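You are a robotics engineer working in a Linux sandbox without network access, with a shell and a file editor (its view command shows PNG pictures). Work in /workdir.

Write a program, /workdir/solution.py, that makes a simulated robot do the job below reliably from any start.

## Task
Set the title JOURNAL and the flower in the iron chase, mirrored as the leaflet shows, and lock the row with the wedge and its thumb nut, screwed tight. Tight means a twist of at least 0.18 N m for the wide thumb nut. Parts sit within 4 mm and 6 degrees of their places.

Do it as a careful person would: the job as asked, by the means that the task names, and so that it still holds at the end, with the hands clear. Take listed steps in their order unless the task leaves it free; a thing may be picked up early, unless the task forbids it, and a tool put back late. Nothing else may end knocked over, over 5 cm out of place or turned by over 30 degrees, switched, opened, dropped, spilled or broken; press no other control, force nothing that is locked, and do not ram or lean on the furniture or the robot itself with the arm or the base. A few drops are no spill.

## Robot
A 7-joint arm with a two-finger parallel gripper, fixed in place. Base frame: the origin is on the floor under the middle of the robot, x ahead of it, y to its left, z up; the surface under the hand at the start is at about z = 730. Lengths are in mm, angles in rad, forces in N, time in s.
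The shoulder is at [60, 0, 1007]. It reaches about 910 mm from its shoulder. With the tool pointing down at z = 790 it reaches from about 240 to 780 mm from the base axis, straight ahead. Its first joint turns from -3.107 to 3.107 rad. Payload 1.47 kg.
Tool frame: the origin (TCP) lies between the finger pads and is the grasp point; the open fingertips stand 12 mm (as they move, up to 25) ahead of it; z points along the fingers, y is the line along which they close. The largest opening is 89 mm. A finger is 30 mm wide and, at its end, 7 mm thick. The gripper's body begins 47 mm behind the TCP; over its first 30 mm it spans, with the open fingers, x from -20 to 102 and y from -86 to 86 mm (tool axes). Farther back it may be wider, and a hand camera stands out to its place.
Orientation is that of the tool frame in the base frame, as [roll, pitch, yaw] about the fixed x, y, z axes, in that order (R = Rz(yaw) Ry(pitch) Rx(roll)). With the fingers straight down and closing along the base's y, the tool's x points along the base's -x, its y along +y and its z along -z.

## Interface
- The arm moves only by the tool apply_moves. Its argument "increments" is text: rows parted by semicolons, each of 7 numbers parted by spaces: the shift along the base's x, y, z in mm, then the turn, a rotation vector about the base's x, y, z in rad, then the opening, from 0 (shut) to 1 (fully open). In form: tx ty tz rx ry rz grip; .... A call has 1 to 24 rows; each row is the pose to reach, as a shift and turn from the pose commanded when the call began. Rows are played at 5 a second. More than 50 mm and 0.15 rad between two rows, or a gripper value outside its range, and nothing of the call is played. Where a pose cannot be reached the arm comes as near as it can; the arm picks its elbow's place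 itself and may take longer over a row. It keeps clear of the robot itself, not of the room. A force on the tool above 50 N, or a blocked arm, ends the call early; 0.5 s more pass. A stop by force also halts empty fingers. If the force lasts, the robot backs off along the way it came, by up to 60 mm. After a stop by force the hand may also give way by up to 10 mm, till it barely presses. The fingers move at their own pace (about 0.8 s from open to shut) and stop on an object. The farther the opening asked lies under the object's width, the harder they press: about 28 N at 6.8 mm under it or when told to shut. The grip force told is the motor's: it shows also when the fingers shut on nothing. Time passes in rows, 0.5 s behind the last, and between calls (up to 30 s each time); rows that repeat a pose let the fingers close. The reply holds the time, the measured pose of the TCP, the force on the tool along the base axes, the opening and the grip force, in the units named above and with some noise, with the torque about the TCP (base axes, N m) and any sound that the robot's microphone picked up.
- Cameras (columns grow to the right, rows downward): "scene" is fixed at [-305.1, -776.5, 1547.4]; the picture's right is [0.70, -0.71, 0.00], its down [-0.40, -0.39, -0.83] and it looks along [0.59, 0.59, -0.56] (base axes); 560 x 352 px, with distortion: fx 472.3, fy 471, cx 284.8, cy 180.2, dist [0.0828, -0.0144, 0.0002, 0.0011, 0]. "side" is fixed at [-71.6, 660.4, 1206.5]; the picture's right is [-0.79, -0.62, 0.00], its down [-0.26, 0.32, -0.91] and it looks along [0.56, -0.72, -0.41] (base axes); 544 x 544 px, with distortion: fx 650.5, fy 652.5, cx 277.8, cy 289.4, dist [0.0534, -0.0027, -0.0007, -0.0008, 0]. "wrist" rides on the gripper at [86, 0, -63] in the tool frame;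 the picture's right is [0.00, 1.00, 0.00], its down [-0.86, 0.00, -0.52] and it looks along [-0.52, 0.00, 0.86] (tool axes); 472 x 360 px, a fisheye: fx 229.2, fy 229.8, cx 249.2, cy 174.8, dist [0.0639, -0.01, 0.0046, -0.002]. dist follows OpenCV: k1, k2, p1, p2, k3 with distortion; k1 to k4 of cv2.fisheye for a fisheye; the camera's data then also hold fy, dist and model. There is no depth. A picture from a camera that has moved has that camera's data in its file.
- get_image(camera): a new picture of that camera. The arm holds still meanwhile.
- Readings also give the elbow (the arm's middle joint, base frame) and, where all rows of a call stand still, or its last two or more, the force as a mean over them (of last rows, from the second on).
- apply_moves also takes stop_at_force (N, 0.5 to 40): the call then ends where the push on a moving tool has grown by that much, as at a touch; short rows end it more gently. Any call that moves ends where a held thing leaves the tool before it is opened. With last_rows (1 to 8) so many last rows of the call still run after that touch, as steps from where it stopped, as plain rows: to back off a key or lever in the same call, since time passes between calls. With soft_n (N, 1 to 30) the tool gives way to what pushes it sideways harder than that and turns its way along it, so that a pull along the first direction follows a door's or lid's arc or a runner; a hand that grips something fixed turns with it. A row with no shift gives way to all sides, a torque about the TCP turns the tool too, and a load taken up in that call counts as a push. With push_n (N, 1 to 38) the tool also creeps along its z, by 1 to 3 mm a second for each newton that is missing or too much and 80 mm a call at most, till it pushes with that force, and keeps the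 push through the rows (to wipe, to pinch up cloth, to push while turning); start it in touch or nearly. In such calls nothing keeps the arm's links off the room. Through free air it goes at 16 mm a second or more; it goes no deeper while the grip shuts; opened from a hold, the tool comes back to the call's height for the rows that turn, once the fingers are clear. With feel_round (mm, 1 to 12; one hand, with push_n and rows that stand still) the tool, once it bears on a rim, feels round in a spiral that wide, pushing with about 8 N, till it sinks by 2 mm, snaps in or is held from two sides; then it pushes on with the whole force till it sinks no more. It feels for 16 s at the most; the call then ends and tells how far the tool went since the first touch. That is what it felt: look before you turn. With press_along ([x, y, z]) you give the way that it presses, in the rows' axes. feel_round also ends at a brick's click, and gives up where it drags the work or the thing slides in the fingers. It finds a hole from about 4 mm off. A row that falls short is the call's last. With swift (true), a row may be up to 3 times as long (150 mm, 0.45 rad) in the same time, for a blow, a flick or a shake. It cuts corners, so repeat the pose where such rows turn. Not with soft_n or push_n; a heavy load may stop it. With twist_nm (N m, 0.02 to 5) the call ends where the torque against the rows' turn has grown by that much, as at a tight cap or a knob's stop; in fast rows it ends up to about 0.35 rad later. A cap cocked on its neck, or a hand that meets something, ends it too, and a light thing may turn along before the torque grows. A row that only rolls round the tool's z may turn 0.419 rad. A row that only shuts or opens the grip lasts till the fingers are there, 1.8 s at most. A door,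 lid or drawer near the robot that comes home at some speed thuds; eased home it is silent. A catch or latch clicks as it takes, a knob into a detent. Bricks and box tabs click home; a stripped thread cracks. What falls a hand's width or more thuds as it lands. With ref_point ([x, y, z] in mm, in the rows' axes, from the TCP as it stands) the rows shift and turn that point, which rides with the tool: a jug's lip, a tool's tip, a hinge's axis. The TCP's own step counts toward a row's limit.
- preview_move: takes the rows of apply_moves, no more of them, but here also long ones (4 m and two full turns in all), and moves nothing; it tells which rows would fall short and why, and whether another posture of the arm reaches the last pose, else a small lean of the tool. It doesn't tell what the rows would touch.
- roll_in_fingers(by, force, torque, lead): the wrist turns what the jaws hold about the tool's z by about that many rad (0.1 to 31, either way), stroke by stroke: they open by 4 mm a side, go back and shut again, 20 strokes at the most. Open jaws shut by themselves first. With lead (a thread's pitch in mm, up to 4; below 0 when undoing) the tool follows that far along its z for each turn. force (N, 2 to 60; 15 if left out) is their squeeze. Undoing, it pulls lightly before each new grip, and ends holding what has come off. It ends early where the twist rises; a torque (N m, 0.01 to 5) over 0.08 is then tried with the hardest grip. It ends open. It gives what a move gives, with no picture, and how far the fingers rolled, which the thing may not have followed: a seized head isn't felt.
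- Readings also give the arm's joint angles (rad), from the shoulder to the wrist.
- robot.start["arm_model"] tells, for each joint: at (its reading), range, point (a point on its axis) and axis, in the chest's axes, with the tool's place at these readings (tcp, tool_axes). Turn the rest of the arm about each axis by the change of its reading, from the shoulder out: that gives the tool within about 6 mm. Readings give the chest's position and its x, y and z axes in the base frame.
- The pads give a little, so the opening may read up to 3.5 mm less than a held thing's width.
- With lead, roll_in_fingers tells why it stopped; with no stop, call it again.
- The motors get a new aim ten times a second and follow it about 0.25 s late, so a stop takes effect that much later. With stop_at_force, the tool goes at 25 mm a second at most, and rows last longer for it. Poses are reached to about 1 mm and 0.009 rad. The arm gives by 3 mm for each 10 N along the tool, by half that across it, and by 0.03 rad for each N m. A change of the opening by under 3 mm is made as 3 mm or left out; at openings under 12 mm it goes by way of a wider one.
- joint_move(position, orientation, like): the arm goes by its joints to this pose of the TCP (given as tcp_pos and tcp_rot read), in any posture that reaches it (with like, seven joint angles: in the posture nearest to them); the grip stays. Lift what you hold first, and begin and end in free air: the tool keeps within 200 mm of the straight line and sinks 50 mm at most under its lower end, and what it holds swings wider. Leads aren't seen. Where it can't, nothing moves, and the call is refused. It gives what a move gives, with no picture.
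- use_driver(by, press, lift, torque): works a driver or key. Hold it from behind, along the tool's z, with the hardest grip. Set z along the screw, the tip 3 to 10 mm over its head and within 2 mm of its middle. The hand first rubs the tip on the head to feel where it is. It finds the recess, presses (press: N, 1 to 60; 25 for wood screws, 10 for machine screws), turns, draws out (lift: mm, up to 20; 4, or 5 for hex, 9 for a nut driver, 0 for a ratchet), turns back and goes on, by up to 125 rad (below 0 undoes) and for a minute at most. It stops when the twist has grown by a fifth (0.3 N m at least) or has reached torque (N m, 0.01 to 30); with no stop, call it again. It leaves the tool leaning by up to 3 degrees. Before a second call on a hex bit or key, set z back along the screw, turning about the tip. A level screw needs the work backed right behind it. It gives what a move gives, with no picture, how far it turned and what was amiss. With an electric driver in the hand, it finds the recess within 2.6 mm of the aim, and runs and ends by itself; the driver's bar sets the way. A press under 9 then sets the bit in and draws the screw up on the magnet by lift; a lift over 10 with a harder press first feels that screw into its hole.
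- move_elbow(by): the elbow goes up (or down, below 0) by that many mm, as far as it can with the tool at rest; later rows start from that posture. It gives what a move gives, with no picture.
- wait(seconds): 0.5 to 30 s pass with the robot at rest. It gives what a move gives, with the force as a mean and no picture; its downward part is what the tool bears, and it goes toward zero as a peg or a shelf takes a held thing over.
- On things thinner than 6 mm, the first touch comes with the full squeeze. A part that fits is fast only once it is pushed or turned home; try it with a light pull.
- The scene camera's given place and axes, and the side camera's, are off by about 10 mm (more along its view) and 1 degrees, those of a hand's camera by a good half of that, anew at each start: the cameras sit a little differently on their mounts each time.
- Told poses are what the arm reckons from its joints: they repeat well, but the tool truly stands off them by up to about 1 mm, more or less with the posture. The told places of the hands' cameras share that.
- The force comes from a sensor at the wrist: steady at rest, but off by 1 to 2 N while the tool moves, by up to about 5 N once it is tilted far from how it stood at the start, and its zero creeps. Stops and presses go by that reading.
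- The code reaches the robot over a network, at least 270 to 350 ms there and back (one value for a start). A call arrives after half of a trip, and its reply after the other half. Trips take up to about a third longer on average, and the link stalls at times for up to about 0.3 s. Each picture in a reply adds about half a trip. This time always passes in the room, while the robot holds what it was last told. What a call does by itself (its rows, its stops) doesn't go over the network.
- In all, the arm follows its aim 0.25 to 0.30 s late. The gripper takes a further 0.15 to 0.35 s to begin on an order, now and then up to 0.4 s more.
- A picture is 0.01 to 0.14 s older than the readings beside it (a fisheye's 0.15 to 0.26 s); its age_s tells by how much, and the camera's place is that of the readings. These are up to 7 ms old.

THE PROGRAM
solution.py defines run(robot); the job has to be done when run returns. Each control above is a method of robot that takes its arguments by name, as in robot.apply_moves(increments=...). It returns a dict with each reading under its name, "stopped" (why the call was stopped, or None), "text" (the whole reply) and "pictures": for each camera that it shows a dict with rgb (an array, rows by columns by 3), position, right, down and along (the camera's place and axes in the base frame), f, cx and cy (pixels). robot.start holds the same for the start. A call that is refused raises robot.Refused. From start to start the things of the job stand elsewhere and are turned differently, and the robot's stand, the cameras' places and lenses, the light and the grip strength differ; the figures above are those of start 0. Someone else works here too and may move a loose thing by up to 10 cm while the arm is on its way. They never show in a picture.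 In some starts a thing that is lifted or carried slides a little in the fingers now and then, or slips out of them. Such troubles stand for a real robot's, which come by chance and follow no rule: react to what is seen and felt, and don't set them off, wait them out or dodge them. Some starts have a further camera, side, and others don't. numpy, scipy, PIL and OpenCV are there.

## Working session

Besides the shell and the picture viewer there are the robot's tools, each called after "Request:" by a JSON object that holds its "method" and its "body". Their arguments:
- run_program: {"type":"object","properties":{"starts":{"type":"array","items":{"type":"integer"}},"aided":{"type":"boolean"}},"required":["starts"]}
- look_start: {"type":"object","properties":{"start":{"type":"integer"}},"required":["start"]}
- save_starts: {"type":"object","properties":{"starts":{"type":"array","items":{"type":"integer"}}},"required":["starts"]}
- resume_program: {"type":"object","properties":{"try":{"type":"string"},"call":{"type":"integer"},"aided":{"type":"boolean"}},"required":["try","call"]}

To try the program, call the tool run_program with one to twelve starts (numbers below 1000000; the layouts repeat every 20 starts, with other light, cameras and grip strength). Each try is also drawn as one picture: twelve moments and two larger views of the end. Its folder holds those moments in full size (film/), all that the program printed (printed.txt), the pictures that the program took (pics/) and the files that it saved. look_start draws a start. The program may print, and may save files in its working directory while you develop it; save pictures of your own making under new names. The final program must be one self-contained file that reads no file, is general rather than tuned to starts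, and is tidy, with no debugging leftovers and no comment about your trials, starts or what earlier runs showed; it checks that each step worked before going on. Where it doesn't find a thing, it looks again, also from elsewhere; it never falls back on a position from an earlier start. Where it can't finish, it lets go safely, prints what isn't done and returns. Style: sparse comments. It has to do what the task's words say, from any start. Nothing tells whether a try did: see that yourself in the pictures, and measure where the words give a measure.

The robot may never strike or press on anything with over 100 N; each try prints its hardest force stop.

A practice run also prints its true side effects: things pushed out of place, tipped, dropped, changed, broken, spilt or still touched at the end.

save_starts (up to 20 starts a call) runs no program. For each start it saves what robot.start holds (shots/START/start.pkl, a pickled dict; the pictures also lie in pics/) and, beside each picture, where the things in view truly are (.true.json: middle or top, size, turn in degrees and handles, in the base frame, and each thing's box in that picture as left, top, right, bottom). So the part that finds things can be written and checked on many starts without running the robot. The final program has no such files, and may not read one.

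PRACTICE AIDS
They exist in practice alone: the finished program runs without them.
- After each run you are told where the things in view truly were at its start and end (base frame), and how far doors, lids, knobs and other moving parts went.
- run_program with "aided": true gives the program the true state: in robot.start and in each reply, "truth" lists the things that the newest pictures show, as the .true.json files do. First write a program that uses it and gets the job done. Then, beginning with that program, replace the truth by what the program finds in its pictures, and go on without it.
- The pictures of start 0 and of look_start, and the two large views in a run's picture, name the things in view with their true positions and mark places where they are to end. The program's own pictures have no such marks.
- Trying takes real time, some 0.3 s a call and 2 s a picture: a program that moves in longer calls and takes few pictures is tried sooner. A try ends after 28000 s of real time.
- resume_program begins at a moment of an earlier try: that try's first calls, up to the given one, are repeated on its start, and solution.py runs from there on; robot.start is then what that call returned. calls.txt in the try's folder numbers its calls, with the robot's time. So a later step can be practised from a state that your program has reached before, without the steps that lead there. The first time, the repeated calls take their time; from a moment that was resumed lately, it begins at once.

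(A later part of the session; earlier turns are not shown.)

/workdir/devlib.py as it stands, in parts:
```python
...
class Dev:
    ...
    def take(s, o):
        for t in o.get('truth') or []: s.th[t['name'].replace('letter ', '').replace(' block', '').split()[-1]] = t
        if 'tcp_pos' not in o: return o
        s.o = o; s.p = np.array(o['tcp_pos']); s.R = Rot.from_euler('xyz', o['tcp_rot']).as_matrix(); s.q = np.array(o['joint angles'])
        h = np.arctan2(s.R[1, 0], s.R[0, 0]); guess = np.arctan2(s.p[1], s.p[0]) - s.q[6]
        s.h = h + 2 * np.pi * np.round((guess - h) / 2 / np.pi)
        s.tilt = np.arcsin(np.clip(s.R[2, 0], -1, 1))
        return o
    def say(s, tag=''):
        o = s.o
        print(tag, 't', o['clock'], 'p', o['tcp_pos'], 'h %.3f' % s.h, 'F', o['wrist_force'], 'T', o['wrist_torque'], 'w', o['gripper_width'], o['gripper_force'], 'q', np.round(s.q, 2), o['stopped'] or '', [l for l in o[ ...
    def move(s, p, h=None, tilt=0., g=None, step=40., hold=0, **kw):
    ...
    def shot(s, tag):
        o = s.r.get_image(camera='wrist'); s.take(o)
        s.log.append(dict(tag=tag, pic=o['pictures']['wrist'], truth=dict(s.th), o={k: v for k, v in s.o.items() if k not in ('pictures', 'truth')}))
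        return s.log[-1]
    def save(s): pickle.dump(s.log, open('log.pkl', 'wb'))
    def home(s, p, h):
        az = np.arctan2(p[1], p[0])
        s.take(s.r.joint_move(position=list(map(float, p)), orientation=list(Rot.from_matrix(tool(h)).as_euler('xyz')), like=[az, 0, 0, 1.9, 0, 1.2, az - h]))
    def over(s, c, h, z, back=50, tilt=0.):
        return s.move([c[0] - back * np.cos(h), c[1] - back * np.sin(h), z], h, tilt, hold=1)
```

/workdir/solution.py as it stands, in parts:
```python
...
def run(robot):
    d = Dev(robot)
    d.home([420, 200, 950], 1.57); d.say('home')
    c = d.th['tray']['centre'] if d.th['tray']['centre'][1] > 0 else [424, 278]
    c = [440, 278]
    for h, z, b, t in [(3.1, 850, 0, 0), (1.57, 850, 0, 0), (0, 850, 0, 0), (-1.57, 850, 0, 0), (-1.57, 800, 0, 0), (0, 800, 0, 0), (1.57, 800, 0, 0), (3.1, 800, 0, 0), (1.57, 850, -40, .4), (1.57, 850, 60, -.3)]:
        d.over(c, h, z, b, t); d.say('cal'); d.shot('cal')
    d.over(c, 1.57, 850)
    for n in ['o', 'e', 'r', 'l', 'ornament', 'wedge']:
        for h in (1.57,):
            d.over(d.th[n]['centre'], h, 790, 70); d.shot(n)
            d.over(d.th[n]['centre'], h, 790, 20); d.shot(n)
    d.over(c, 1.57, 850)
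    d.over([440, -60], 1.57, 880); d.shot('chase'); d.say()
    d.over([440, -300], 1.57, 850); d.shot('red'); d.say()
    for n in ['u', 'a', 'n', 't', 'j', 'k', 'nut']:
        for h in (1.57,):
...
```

View /workdir/v/a.png

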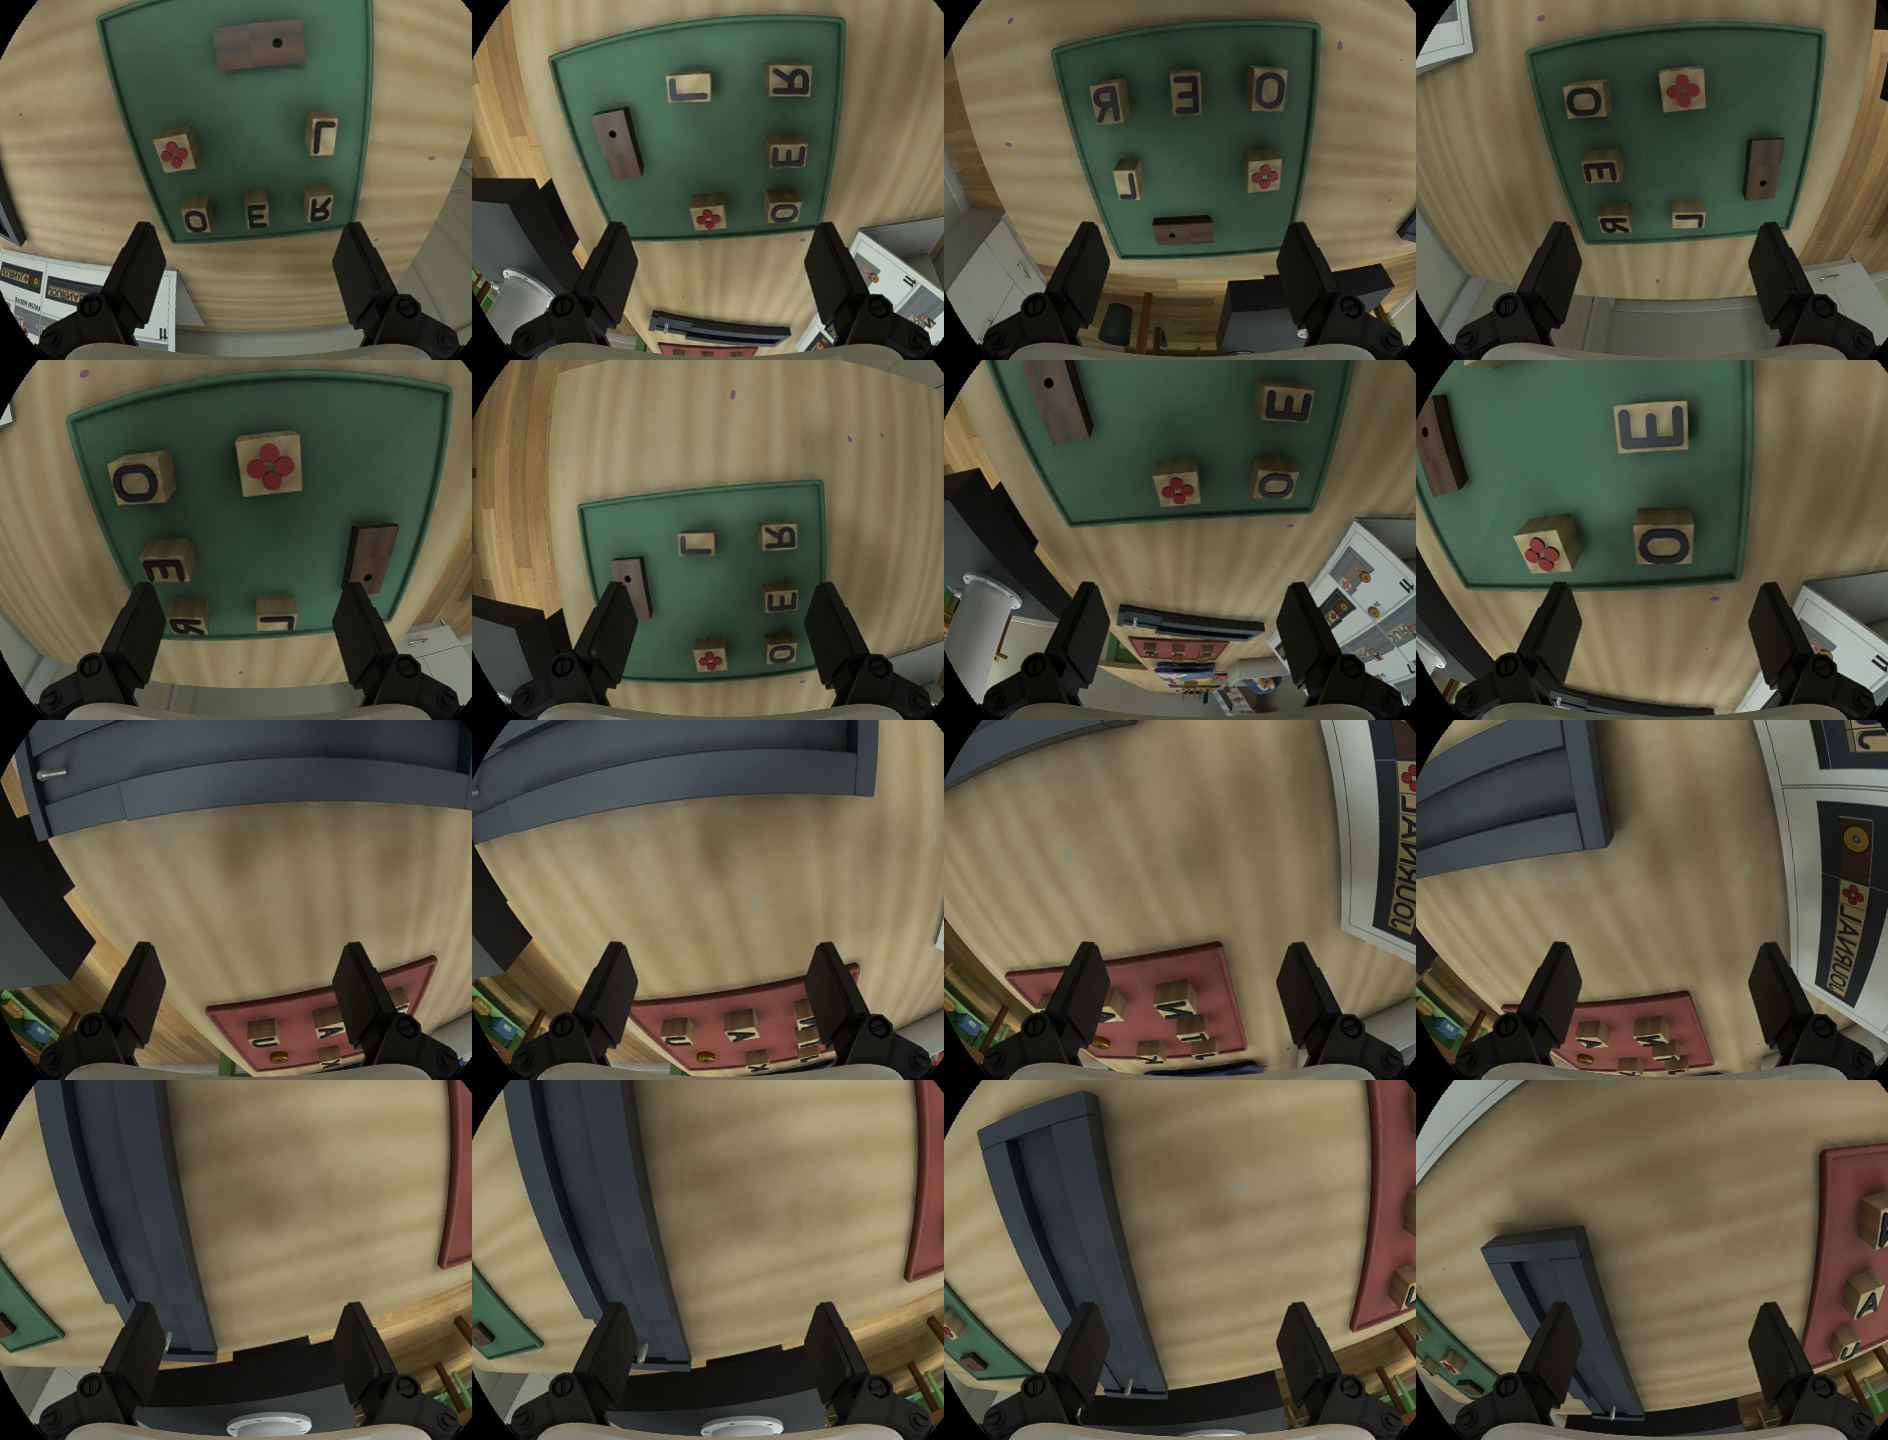

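```bash
cd /workdir; cat > vis.py <<'EOF'
import numpy as np, cv2, pickle
from scipy.spatial.transform import Rotation as Rot
from scipy.optimize import least_squares
from scipy import ndimage as ndi
class View:
    def __init__(s, pic, fix=np.zeros(6)):
        s.pic = pic; s.rgb = pic['rgb']; s.fix(fix)
    def fix(s, d):
        p = s.pic
        R = Rot.from_matrix(np.array([p['right'], p['down'], p['along']]).T).as_matrix()
        s.c = np.array(p['position']) + R @ d[:3]; s.R = R @ Rot.from_rotvec(d[3:]).as_matrix()
        return s
    def project(s, X):
        p = s.pic; Y = (np.asarray(X, float) - s.c) @ s.R
        r = np.hypot(Y[..., 0], Y[..., 1]) + 1e-9; t = np.arctan2(r, Y[..., 2]); k = p['dist']; q = t * t
        m = t * (1 + q * (k[0] + q * (k[1] + q * (k[2] + q * k[3])))) / r
        return np.stack([p['f'] * m * Y[..., 0] + p['cx'], p['fy'] * m * Y[..., 1] + p['cy']], -1)
    def ray(s, uv):
        p = s.pic; uv = np.asarray(uv, float); a = (uv[..., 0] - p['cx']) / p['f']; b = (uv[..., 1] - p['cy']) / p['fy']
        td = np.hypot(a, b) + 1e-9; t = td.copy(); k = p['dist']
        for _ in range(12):
            q = t * t; t = td / (1 + q * (k[0] + q * (k[1] + q * (k[2] + q * k[3]))))
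        return np.stack([a / td * np.sin(t), b / td * np.sin(t), np.cos(t)], -1) @ s.R.T
    def on(s, uv, z):
        d = s.ray(uv); return s.c + d * ((z - s.c[2]) / d[..., 2])[..., None]
    def ortho(s, x, y, yaw, z, w, h, res, img=None, interp=cv2.INTER_CUBIC):
        a = (np.arange(int(w / res)) - (int(w / res) - 1) / 2) * res; b = -(np.arange(int(h / res)) - (int(h / res) - 1) / 2) * res
        A, B = np.meshgrid(a, b); c, sn = np.cos(yaw), np.sin(yaw)
        uv = s.project(np.stack([x + c * A - sn * B, y + sn * A + c * B, np.full_like(A, z)], -1)).astype(np.float32)
        return cv2.remap(s.rgb if img is None else img, uv[..., 0], uv[..., 1], interp)
EOF
cat > t1.py <<'EOF'
from vis import *
log=pickle.load(open('runs/004_start0/log.pkl','rb'))
# coarse calibration by patch matching on the block tops
names=['o','e','r','l','ornament','u','a','n','t','j','k']
th=log[-1]['truth']
fix=np.zeros(6)
P={n:np.array([*th[n]['centre'][:2],757.]) for n in names}
def feat(im):
    im=im.astype(np.float32); return im[...,1]*1.0+im[...,0]*0.3-0.6*im[...,2]
for it in range(4):
    obs=[]
    for n in names:
        ref=[i for i,l in enumerate(log) if l['tag']==n][0]
        yaw=np.radians(th[n]['yaw']); w=th[n]['size'][0]
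        v0=View(log[ref]['pic'],fix); 
        T=feat(v0.ortho(*P[n][:2],yaw,P[n][2],w-1,29,.25))
        for i,l in enumerate(log[:39]):
            v=View(l['pic'],fix); uv=v.project(P[n]); d=P[n]-v.c
            if not(30<uv[0]<440 and 20<uv[1]<215) or -d[2]/np.linalg.norm(d)<.65: continue
            m=24 if it==0 else 6
            I=feat(v.ortho(*P[n][:2],yaw,P[n][2],w-1+m,29+m,.25))
            r=cv2.matchTemplate(I,T,cv2.TM_CCOEFF_NORMED); _,mx,_,(a,b)=cv2.minMaxLoc(r)
            if mx<.7 or a in(0,r.shape[1]-1) or b in (0,r.shape[0]-1): continue
            sub=lambda l,c,r:(l-r)/(2*(l-2*c+r))
            dx=(a+sub(*r[b,a-1:a+2])-(r.shape[1]-1)/2)*.25; dy=-(b+sub(*r[b-1:b+2,a])-(r.shape[0]-1)/2)*.25
            X=P[n]+[np.cos(yaw)*dx-np.sin(yaw)*dy,np.sin(yaw)*dx+np.cos(yaw)*dy,0]
            obs.append((i,names.index(n),v.project(X)))
    def res(x):
        vs={i:View(log[i]['pic'],x[:6]) for i in set(o[0] for o in obs)}
        return np.concatenate([vs[i].project([x[7+2*j],x[8+2*j],x[6]])-uv for i,j,uv in obs])
    x0=np.concatenate([fix,[P['o'][2]],*[P[n][:2] for n in names]])
    s=least_squares(res,x0,loss='soft_l1',f_scale=.5,x_scale=[1,1,1,.01,.01,.01]+[1]*23)
    fix=s.x[:6]
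    print(len(obs),'rms',np.sqrt(np.mean(s.fun**2)),np.round(fix,4),s.x[6])
    for j,n in enumerate(names): P[n]=np.array([*s.x[7+2*j:9+2*j],s.x[6]])
    print({n:np.round(P[n][:2]-th[n]['centre'][:2],1).tolist() for n in names})
    if it<2:
        sh=0
        for n in names: P[n][:2]=th[n]['centre'][:2]
r=s.fun.reshape(-1,2)
for i in sorted(set(o[0] for o in obs)):
    k=[a for a,o in enumerate(obs) if o[0]==i]; print(i,len(k),np.round(r[k].mean(0),2),np.round(r[k].std(0),2),end=' | ')
np.save('fix0.npy',fix)
ims=[]
for n in names:
    ref=[i for i,l in enumerate(log) if l['tag']==n][0]
    im=View(log[ref]['pic'],fix).ortho(*P[n][:2],np.radians(th[n]['yaw']),P[n][2],36,36,.1)
    im=np.clip(im*1.4,0,255).astype(np.uint8)
    for g in range(-15,16,5):
        for e in range(-15,16,5): cv2.circle(im,(180+g*10,180+e*10),1,(0,255,255),-1)
    ims.append(im[...,::-1])
ims.append(ims[0]*0)
cv2.imwrite('v/a.png',np.vstack([np.hstack(ims[r*4:r*4+4]) for r in range(3)]))
EOF
python3 t1.py
```

```text
97 rms 0.32694986628181083 [ 1.3270e-01  1.6096e+00  3.9510e-01  3.9000e-03  7.0000e-04 -1.3000e-03] 755.9985126226995
{'o': [0.5, -1.6], 'e': [-0.1, -1.4], 'r': [0.3, -1.3], 'l': [0.1, -1.7], 'ornament': [0.0, -1.6], 'u': [-0.0, -1.4], 'a': [0.4, -1.7], 'n': [0.1, -1.5], 't': [0.0, -1.3], 'j': [0.1, -1.4], 'k': [0.3, -1.5]}
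97 rms 0.31527908486006234 [ 1.3200e-01  1.4268e+00  3.7750e-01  3.3000e-03  7.0000e-04 -1.2000e-03] 755.9303869248766
{'o': [0.3, -0.1], 'e': [-0.2, 0.2], 'r': [0.2, 0.3], 'l': [-0.0, -0.1], 'ornament': [-0.1, 0.0], 'u': [-0.1, 0.2], 'a': [0.3, -0.1], 'n': [-0.1, 0.1], 't': [-0.1, 0.3], 'j': [-0.0, 0.2], 'k': [0.1, 0.0]}
97 rms 0.3161071547437889 [ 1.3500e-01  1.4236e+00  3.7530e-01  3.4000e-03  6.0000e-04 -1.3000e-03] 755.9309163520328
{'o': [0.4, -0.2], 'e': [-0.2, 0.1], 'r': [0.2, 0.2], 'l': [-0.0, -0.2], 'ornament': [-0.1, -0.1], 'u': [-0.1, 0.1], 'a': [0.3, -0.2], 'n': [-0.1, -0.0], 't': [-0.1, 0.2], 'j': [-0.0, 0.1], 'k': [0.1, -0.1]}
97 rms 0.3153504507324539 [ 1.2640e-01  1.4236e+00  3.7360e-01  3.3000e-03  7.0000e-04 -1.2000e-03] 755.9347375394304
{'o': [0.7, -0.4], 'e': [-0.4, 0.2], 'r': [0.4, 0.4], 'l': [-0.0, -0.5], 'ornament': [-0.2, -0.2], 'u': [-0.3, 0.2], 'a': [0.5, -0.4], 'n': [-0.1, -0.1], 't': [-0.2, 0.3], 'j': [-0.1, 0.2], 'k': [0.2, -0.1]}
0 3 [0.07 0.35] [0.15 0.22] | 1 4 [ 0.05 -0.23] [0.06 0.03] | 2 5 [-0.02  0.16] [0.19 0.19] | 3 3 [-0.12 -0.19] [0.07 0.01] | 4 3 [ 0.17 -0.16] [0.11 0.06] | 5 3 [-0.12 -0.18] [0.15 0.09] | 6 3 [-0.3   0.16] [0.15 0.21] | 7 2 [0.4  0.03] [0.21 0.36] | 8 2 [-0.07 -0.13] [0.04 0.14] | 9 3 [ 0.16 -0.04] [0.03 0.06] | 10 2 [0.44 0.33] [0.45 0.11] | 11 3 [ 0.04 -0.04] [0.19 0.17] | 12 3 [-0.39 -0.12] [0.09 0.17] | 13 3 [-0.01  0.11] [0.1  0.18] | 14 3 [ 0.41 -0.22] [0.2  0.16] | 15 2 [-0.03 -0.33] [0.07 0.28] | 16 3 [-0.22  0.46] [0.21 0.08] | 17 2 [0.28 0.21] [0.17 0.15] | 18 2 [-0.43  0.32] [0.13 0.11] | 19 3 [ 0.  -0.3] [0.09 0.08] | 21 1 [-0.11 -0.4 ] [0. 0.] | 23 6 [0.08 0.14] [0.15 0.13] | 24 2 [-0.34 -0.11] [0.02 0.11] | 25 2 [ 0.8  -0.31] [0.18 0.15] | 26 4 [0.2  0.65] [0.3  0.11] | 27 3 [0.2  0.08] [0.15 0.23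] | 28 3 [-0.2   0.26] [0.14 0.08] | 29 2 [-0.38 -0.3 ] [0.04 0.36] | 30 3 [-0.11 -0.36] [0.11 0.05] | 31 3 [-0.   -0.39] [0.17 0.17] | 32 2 [-0.35 -0.25] [0.28 0.08] | 33 3 [-0.27  0.12] [0.13 0.15] | 34 2 [0.15 0.48] [0.13 0.3 ] | 35 3 [ 0.46 -0.23] [0.14 0.24] | 36 1 [-0.45  0.58] [0. 0.] | 
```

View /workdir/v/a.png

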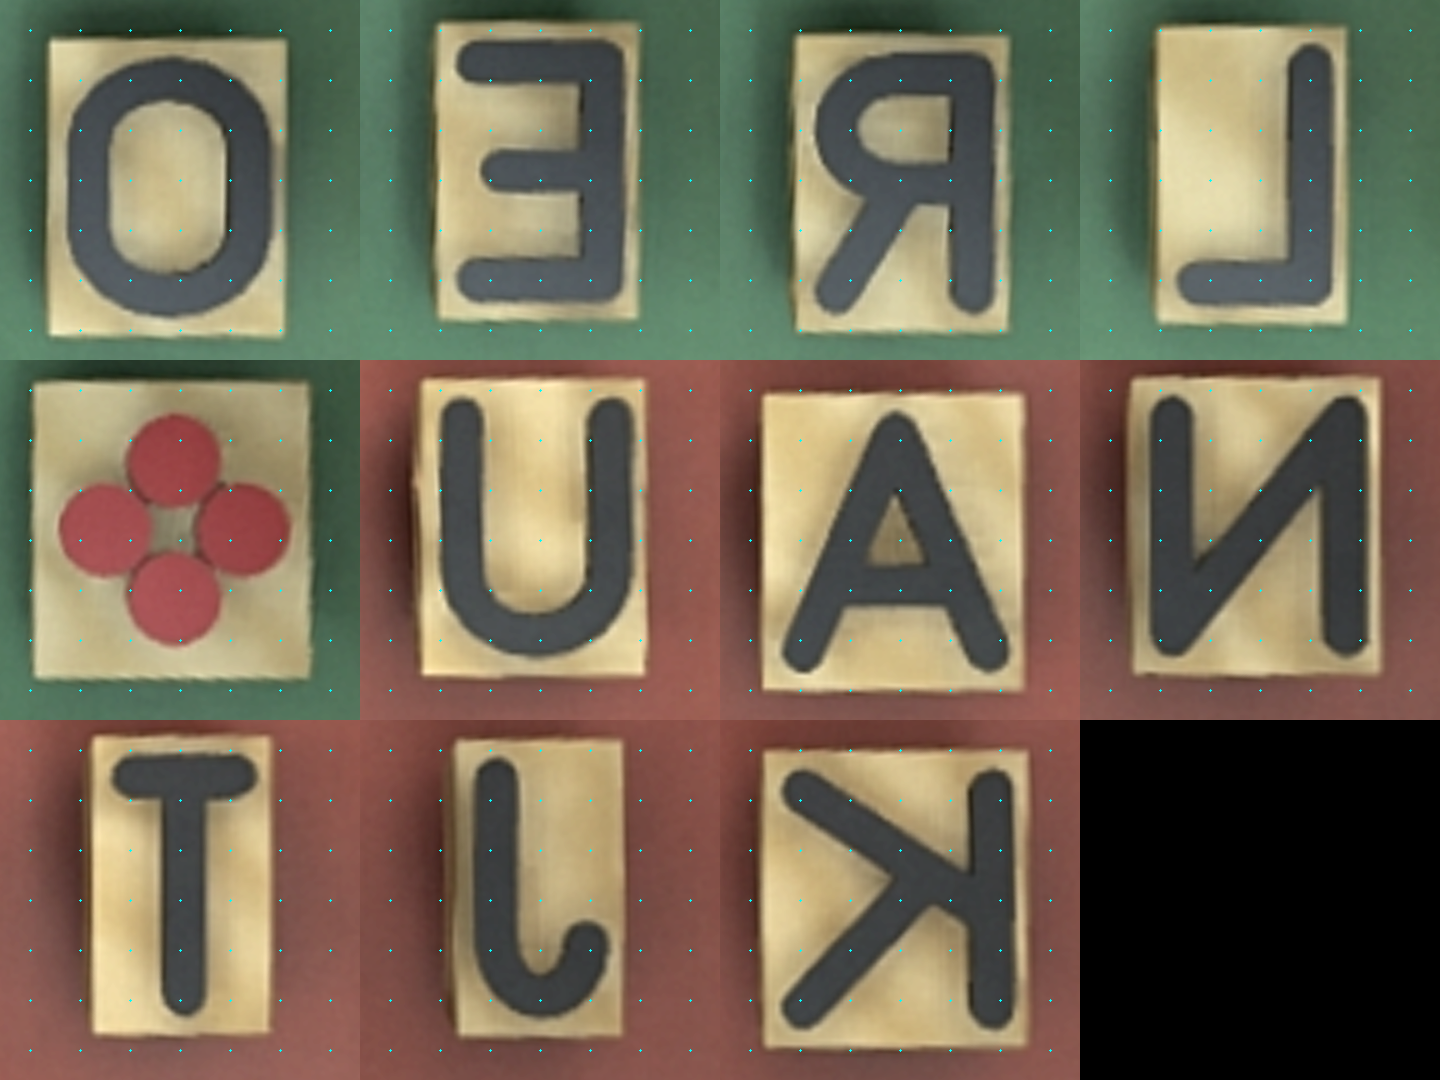

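```bash
cd /workdir; cat > solution.py <<'EOF'
import sys; sys.path.insert(0, '/workdir')
from devlib import *
def run(robot):
    d = Dev(robot)
    d.home([420, 0, 950], 1.57); d.say('home')
    d.shot('far')
    def frame():
        ch = d.th['chase']; a = np.radians(ch['yaw']); return a, np.array([np.cos(a), np.sin(a), 0]), np.array(ch['centre'])
    for k in (1.57, 0, -1.57):
        for sx, b in ((-105, 70), (-105, 10), (-60, 50), (0, 30), (105, 70), (105, 10)):
            a, u, cc = frame()
            if k == 0 and sx > 0 and b == 10: continue
            d.over(cc + sx * u, a + k, 790, b); d.shot('chase')
        d.over(cc, a + k, 850, 20); d.shot('chase'); d.say()
    d.move([440, 100, 800], 1.57); d.say('free')
    def step(*v, n=1):
        d.take(robot.apply_moves(increments=';'.join([' '.join(map(str, v)) + ' 1'] * n)))
        print(v, d.p, '%.4f' % d.h, d.q)
    for i in range(3): step(0, 0, 0, 0, 0, 0)
    for i in range(6): step(0.2, 0, 0, 0, 0, 0)
    for i in range(6): step(-0.2, 0, 0, 0, 0, 0)
    for i in range(6): step(0, 0.2, 0, 0, 0, 0)
    for i in range(6): step(0, -0.2, 0, 0, 0, 0)
    for i in range(6): step(0, 0, -1, 0, 0, 0)
    for i in range(4): step(0, 0, 0, 0, 0, 0.002)
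    for i in range(4): step(0, 0, 0, 0, 0, -0.002)
    for i in range(3): step(0, 0, 0, 0, 0, 0, n=8)
    d.save()
EOF
```

```text
(no output)
```

Request:
{"method": "run_program", "body": {"starts": [0], "aided": true}}

```text
start 0: the program ran to its end; ended at 110 s after 88 calls; force stops 0; side effects: none; picture: runs/005_start0/film.png
truly, at the start (base frame, mm): iron type chase middle [438.0, -97.0, 744.0], turned -19.0 degrees; letter j block middle [466.0, -383.0, 746.0], turned -91.0 degrees; letter o block middle [499.0, 226.0, 746.0], turned -89.0 degrees; letter u block middle [335.0, -258.0, 746.0], turned -92.0 degrees; letter r block middle [489.0, 342.0, 746.0], turned -87.0 degrees; letter n block middle [474.0, -267.0, 746.0], turned -90.0 degrees; letter a block middle [405.0, -262.0, 746.0], turned -91.0 degrees; letter l block middle [419.0, 336.0, 746.0], turned -89.0 degrees; flower ornament block middle [429.0, 220.0, 746.0], turned -83.0 degrees; dark wooden wedge middle [353.0, 289.0, 740.0], turned -85.0 degrees; wide thumb nut middle [328.0, -356.0, 739.0], turned -94.0 degrees; green type tray middle [424.0, 278.0, 734.0], turned -85.0 degrees; letter e block middle [494.0, 284.0, 746.0], turned -87.0 degrees
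truly, at the end (base frame, mm): iron type chase middle [438.0, -97.0, 744.0], turned -19.0 degrees; letter j block middle [466.0, -383.0, 746.0], turned -91.0 degrees; letter o block middle [499.0, 226.0, 746.0], turned -89.0 degrees; letter u block middle [335.0, -258.0, 746.0], turned -92.0 degrees; letter r block middle [489.0, 342.0, 746.0], turned -87.0 degrees; letter n block middle [474.0, -267.0, 746.0], turned -90.0 degrees; letter a block middle [405.0, -262.0, 746.0], turned -91.0 degrees; letter l block middle [419.0, 336.0, 746.0], turned -89.0 degrees; flower ornament block middle [429.0, 220.0, 746.0], turned -83.0 degrees; dark wooden wedge middle [353.0, 289.0, 740.0], turned -85.0 degrees; wide thumb nut middle [328.0, -356.0, 739.0], turned -94.0 degrees; green type tray middle [424.0, 278.0, 734.0], turned -85.0 degrees; letter e block middle [494.0, 284.0, 746.0], turned -87.0 degrees; typesetting leaflet middle [712.0, -32.0, 863.0], turned -88.0 degrees; red type tray middle [401.0, -320.0, 734.0], turned -94.0 degrees; letter t block middle [470.0, -325.0, 746.0], turned -90.0 degrees
6  -1.3  ]
(0, 0.2, 0, 0, 0, 0) [439.9 100.1 800.6] 1.5670 [ 0.07   0.059  0.185  2.524 -0.014  0.56  -1.3  ]
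(0, 0.2, 0, 0, 0, 0) [439.5 100.9 800.5] 1.5670 [ 0.072  0.058  0.187  2.525 -0.014  0.559 -1.299]
(0, -0.2, 0, 0, 0, 0) [439.6 100.8 800.5] 1.5670 [ 0.072  0.059  0.187  2.525 -0.014  0.56  -1.299]
(0, -0.2, 0, 0, 0, 0) [439.6 100.8 800.5] 1.5670 [ 0.072  0.059  0.187  2.525 -0.014  0.56  -1.299]
(0, -0.2, 0, 0, 0, 0) [440.1 100.  800.5] 1.5670 [ 0.07   0.059  0.185  2.524 -0.014  0.56  -1.3  ]
(0, -0.2, 0, 0, 0, 0) [440.1 100.1 800.5] 1.5670 [ 0.07   0.059  0.185  2.524 -0.014  0.56  -1.3  ]
(0, -0.2, 0, 0, 0, 0) [440.1 100.1 800.5] 1.5670 [ 0.07   0.059  0.185  2.524 -0.014  0.56  -1.3  ]
(0, -0.2, 0, 0, 0, 0) [439.3  99.4 800.4] 1.5670 [ 0.068  0.058  0.185  2.527 -0.014  0.559 -1.302]
(0, 0, -1, 0, 0, 0) [439.3  99.4 799.3] 1.5670 [ 0.07   0.061  0.185  2.527 -0.016  0.557 -1.302]
(0, 0, -1, 0, 0, 0) [439.2  99.4 798.4] 1.5670 [ 0.07   0.063  0.185  2.527 -0.016  0.553 -1.3  ]
(0, 0, -1, 0, 0, 0) [439.   99.4 797.2] 1.5670 [ 0.07   0.066  0.185  2.527 -0.017  0.55  -1.3  ]
(0, 0, -1, 0, 0, 0) [439.4  99.7 796.3] 1.5670 [ 0.07   0.07   0.183  2.527 -0.019  0.546 -1.299]
(0, 0, -1, 0, 0, 0) [439.3  99.6 795.4] 1.5670 [ 0.07   0.073  0.183  2.529 -0.019  0.543 -1.299]
(0, 0, -1, 0, 0, 0) [439.3  99.6 794. ] 1.5670 [ 0.07   0.075  0.183  2.529 -0.021  0.539 -1.297]
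(0, 0, 0, 0, 0, 0.002) [439.4  99.6 794.1] 1.5670 [ 0.07   0.075  0.183  2.529 -0.021  0.539 -1.297]
(0, 0, 0, 0, 0, 0.002) [439.3  99.6 794.1] 1.5670 [ 0.07   0.075  0.183  2.529 -0.021  0.539 -1.297]
(0, 0, 0, 0, 0, 0.002) [439.3  99.6 794.1] 1.5760 [ 0.068  0.075  0.185  2.529 -0.021  0.539 -1.306]
(0, 0, 0, 0, 0, 0.002) [439.3  99.6 794.1] 1.5760 [ 0.07   0.075  0.183  2.529 -0.021  0.539 -1.306]
(0, 0, 0, 0, 0, -0.002) [439.3  99.6 794.1] 1.5760 [ 0.07   0.075  0.183  2.529 -0.021  0.539 -1.306]
(0, 0, 0, 0, 0, -0.002) [439.3  99.6 794.1] 1.5760 [ 0.07   0.075  0.183  2.529 -0.021  0.539 -1.306]
(0, 0, 0, 0, 0, -0.002) [439.3  99.6 794.1] 1.5670 [ 0.07   0.075  0.183  2.529 -0.021  0.539 -1.297]
(0, 0, 0, 0, 0, -0.002) [439.3  99.6 794.1] 1.5670 [ 0.07   0.075  0.183  2.529 -0.021  0.539 -1.297]
(0, 0, 0, 0, 0, 0) [439.3  99.6 794.1] 1.5670 [ 0.07   0.075  0.183  2.529 -0.021  0.539 -1.297]
(0, 0, 0, 0, 0, 0) [439.3  99.6 794.1] 1.5670 [ 0.07   0.075  0.183  2.529 -0.021  0.539 -1.297]
(0, 0, 0, 0, 0, 0) [439.3  99.6 794.1] 1.5670 [ 0.07   0.075  0.183  2.529 -0.021  0.539 -1.297]
```

```bash
cd /workdir/runs/005_start0; cut -c1-150 printed.txt | sed -n 5,28p; cd /workdir; cat > t2.py <<'EOF'
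from vis import *
log=pickle.load(open('runs/005_start0/log.pkl','rb'))
fix=np.load('fix0.npy')
ims=[np.clip(255*(l['pic']['rgb'][...,::-1]/255.)**.7*1.2,0,255).astype(np.uint8) for l in log]
sel=[1,2,3,5,8,9,10,12,14,15,18,20]
cv2.imwrite('/workdir/v/a.png',np.vstack([np.hstack([ims[i] for i in sel[r*4:r*4+4]]) for r in range(3)]))
EOF
python3 t2.py
```

```text
free t 56.6 p [439.5, 99.9, 800.3] h 1.571 F [0.0, 0.1, 0.2] T [0.0, -0.01, 0.0] w 88.8 0.0 q [ 0.07  0.06  0.18  2.52 -0.01  0.56 -1.3 ]  
(0, 0, 0, 0, 0, 0) [439.4  99.5 800.3] 1.5670 [ 0.068  0.058  0.185  2.527 -0.014  0.559 -1.302]
(0, 0, 0, 0, 0, 0) [439.4  99.5 800.3] 1.5670 [ 0.068  0.058  0.185  2.527 -0.014  0.559 -1.302]
(0, 0, 0, 0, 0, 0) [439.4  99.5 800.3] 1.5670 [ 0.068  0.058  0.185  2.527 -0.014  0.559 -1.302]
(0.2, 0, 0, 0, 0, 0) [439.4  99.5 800.3] 1.5670 [ 0.068  0.058  0.185  2.527 -0.014  0.559 -1.302]
(0.2, 0, 0, 0, 0, 0) [439.4  99.5 800.3] 1.5670 [ 0.068  0.058  0.185  2.527 -0.014  0.559 -1.302]
(0.2, 0, 0, 0, 0, 0) [440.  100.1 800.5] 1.5670 [ 0.07   0.059  0.185  2.524 -0.014  0.56  -1.3  ]
(0.2, 0, 0, 0, 0, 0) [440.9  99.2 800.4] 1.5670 [ 0.068  0.061  0.183  2.522 -0.016  0.56  -1.302]
(0.2, 0, 0, 0, 0, 0) [440.8  99.3 800.4] 1.5670 [ 0.068  0.061  0.183  2.522 -0.016  0.56  -1.302]
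(0.2, 0, 0, 0, 0, 0) [440.8  99.3 800.4] 1.5670 [ 0.068  0.061  0.183  2.522 -0.016  0.56  -1.302]
(-0.2, 0, 0, 0, 0, 0) [440.8  99.3 800.4] 1.5670 [ 0.068  0.061  0.183  2.522 -0.016  0.56  -1.302]
(-0.2, 0, 0, 0, 0, 0) [440.8  99.3 800.4] 1.5670 [ 0.068  0.061  0.183  2.522 -0.016  0.56  -1.302]
(-0.2, 0, 0, 0, 0, 0) [440.8  99.3 800.4] 1.5670 [ 0.068  0.061  0.183  2.522 -0.016  0.56  -1.302]
(-0.2, 0, 0, 0, 0, 0) [440.8  99.3 800.4] 1.5670 [ 0.068  0.061  0.183  2.522 -0.016  0.56  -1.302]
(-0.2, 0, 0, 0, 0, 0) [439.9 100.1 800.5] 1.5670 [ 0.07   0.059  0.185  2.524 -0.014  0.56  -1.3  ]
(-0.2, 0, 0, 0, 0, 0) [439.2  99.3 800.6] 1.5670 [ 0.068  0.058  0.185  2.527 -0.014  0.559 -1.302]
(0, 0.2, 0, 0, 0, 0) [439.3  99.4 800.6] 1.5670 [ 0.068  0.058  0.185  2.525 -0.014  0.559 -1.302]
(0, 0.2, 0, 0, 0, 0) [439.2  99.3 800.6] 1.5670 [ 0.068  0.058  0.185  2.525 -0.014  0.559 -1.302]
(0, 0.2, 0, 0, 0, 0) [439.9 100.2 800.6] 1.5670 [ 0.07   0.059  0.185  2.524 -0.014  0.56  -1.3  ]
(0, 0.2, 0, 0, 0, 0) [439.9 100.1 800.6] 1.5670 [ 0.07   0.059  0.185  2.524 -0.014  0.56  -1.3  ]
(0, 0.2, 0, 0, 0, 0) [439.9 100.1 800.6] 1.5670 [ 0.07   0.059  0.185  2.524 -0.014  0.56  -1.3  ]
(0, 0.2, 0, 0, 0, 0) [439.5 100.9 800.5] 1.5670 [ 0.072  0.058  0.187  2.525 -0.014  0.559 -1.299]
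(0, -0.2, 0, 0, 0, 0) [439.6 100.8 800.5] 1.5670 [ 0.072  0.059  0.187  2.525 -0.014  0.56  -1.299]
(0, -0.2, 0, 0, 0, 0) [439.6 100.8 800.5] 1.5670 [ 0.072  0.059  0.187  2.525 -0.014  0.56  -1.299]
```

View /workdir/v/a.png

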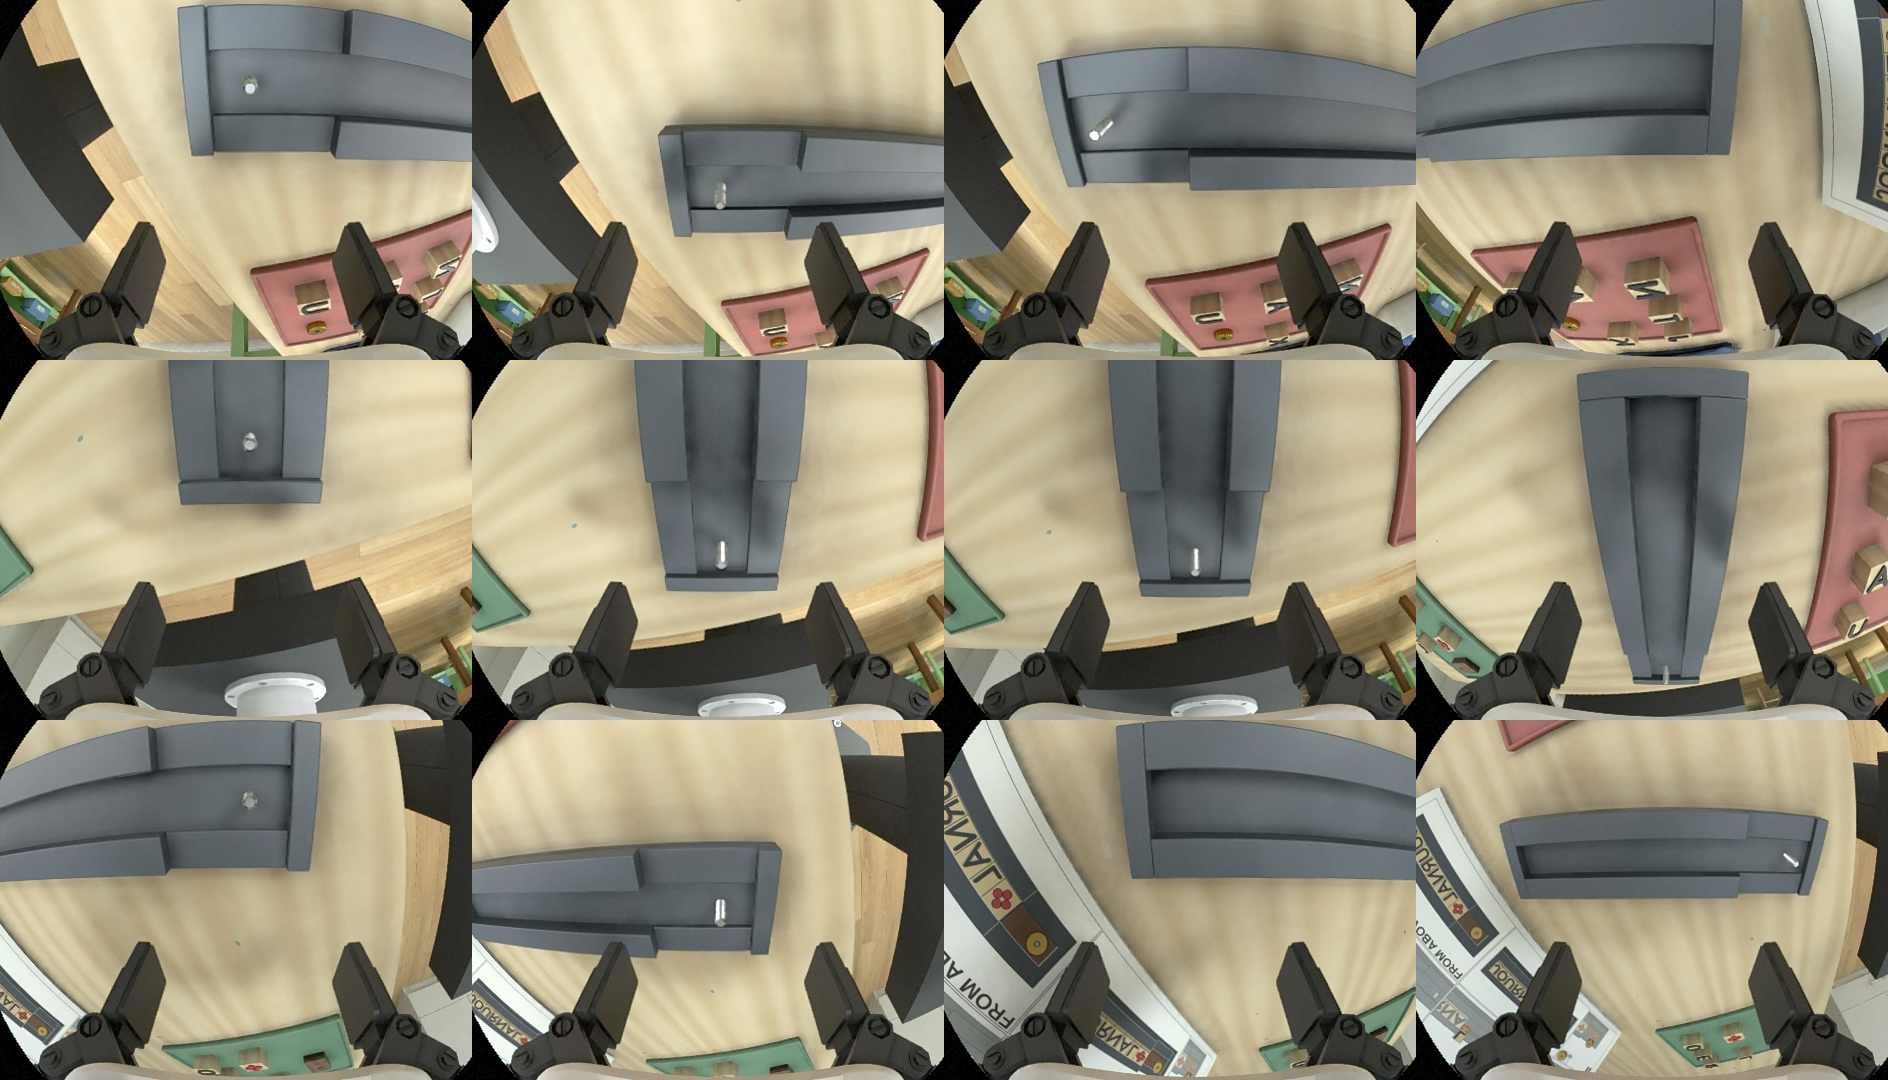

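```bash
cd /workdir; cat > t2.py <<'EOF'
from vis import *
log=pickle.load(open('runs/005_start0/log.pkl','rb'))
fix=np.load('fix0.npy')
a=np.radians(-19); c=np.array([438.,-97]); u=np.array([np.cos(a),np.sin(a)])
rows=[]
for r in ([(1,-100),(8,-100),(14,-100)],[(2,-100),(9,-100),(15,-100)],[(5,100),(12,100),(18,100)]):
    ims=[]
    for i,sx in r:
        im=View(log[i]['pic'],fix).ortho(*(c+sx*u),a,746,90,80,.15)
        im=np.clip(im*2.0,0,255).astype(np.uint8)
        for g in range(-40,41,10):
            for e in range(-30,31,10): cv2.circle(im,(int(300+g/.15),int(266+e/.15)),1,(0,255,255),-1)
        ims.append(im[...,::-1])
    rows.append(np.hstack(ims))
cv2.imwrite('/workdir/v/a.png',np.vstack(rows))
EOF
python3 t2.py
```

```text
(no output)
```

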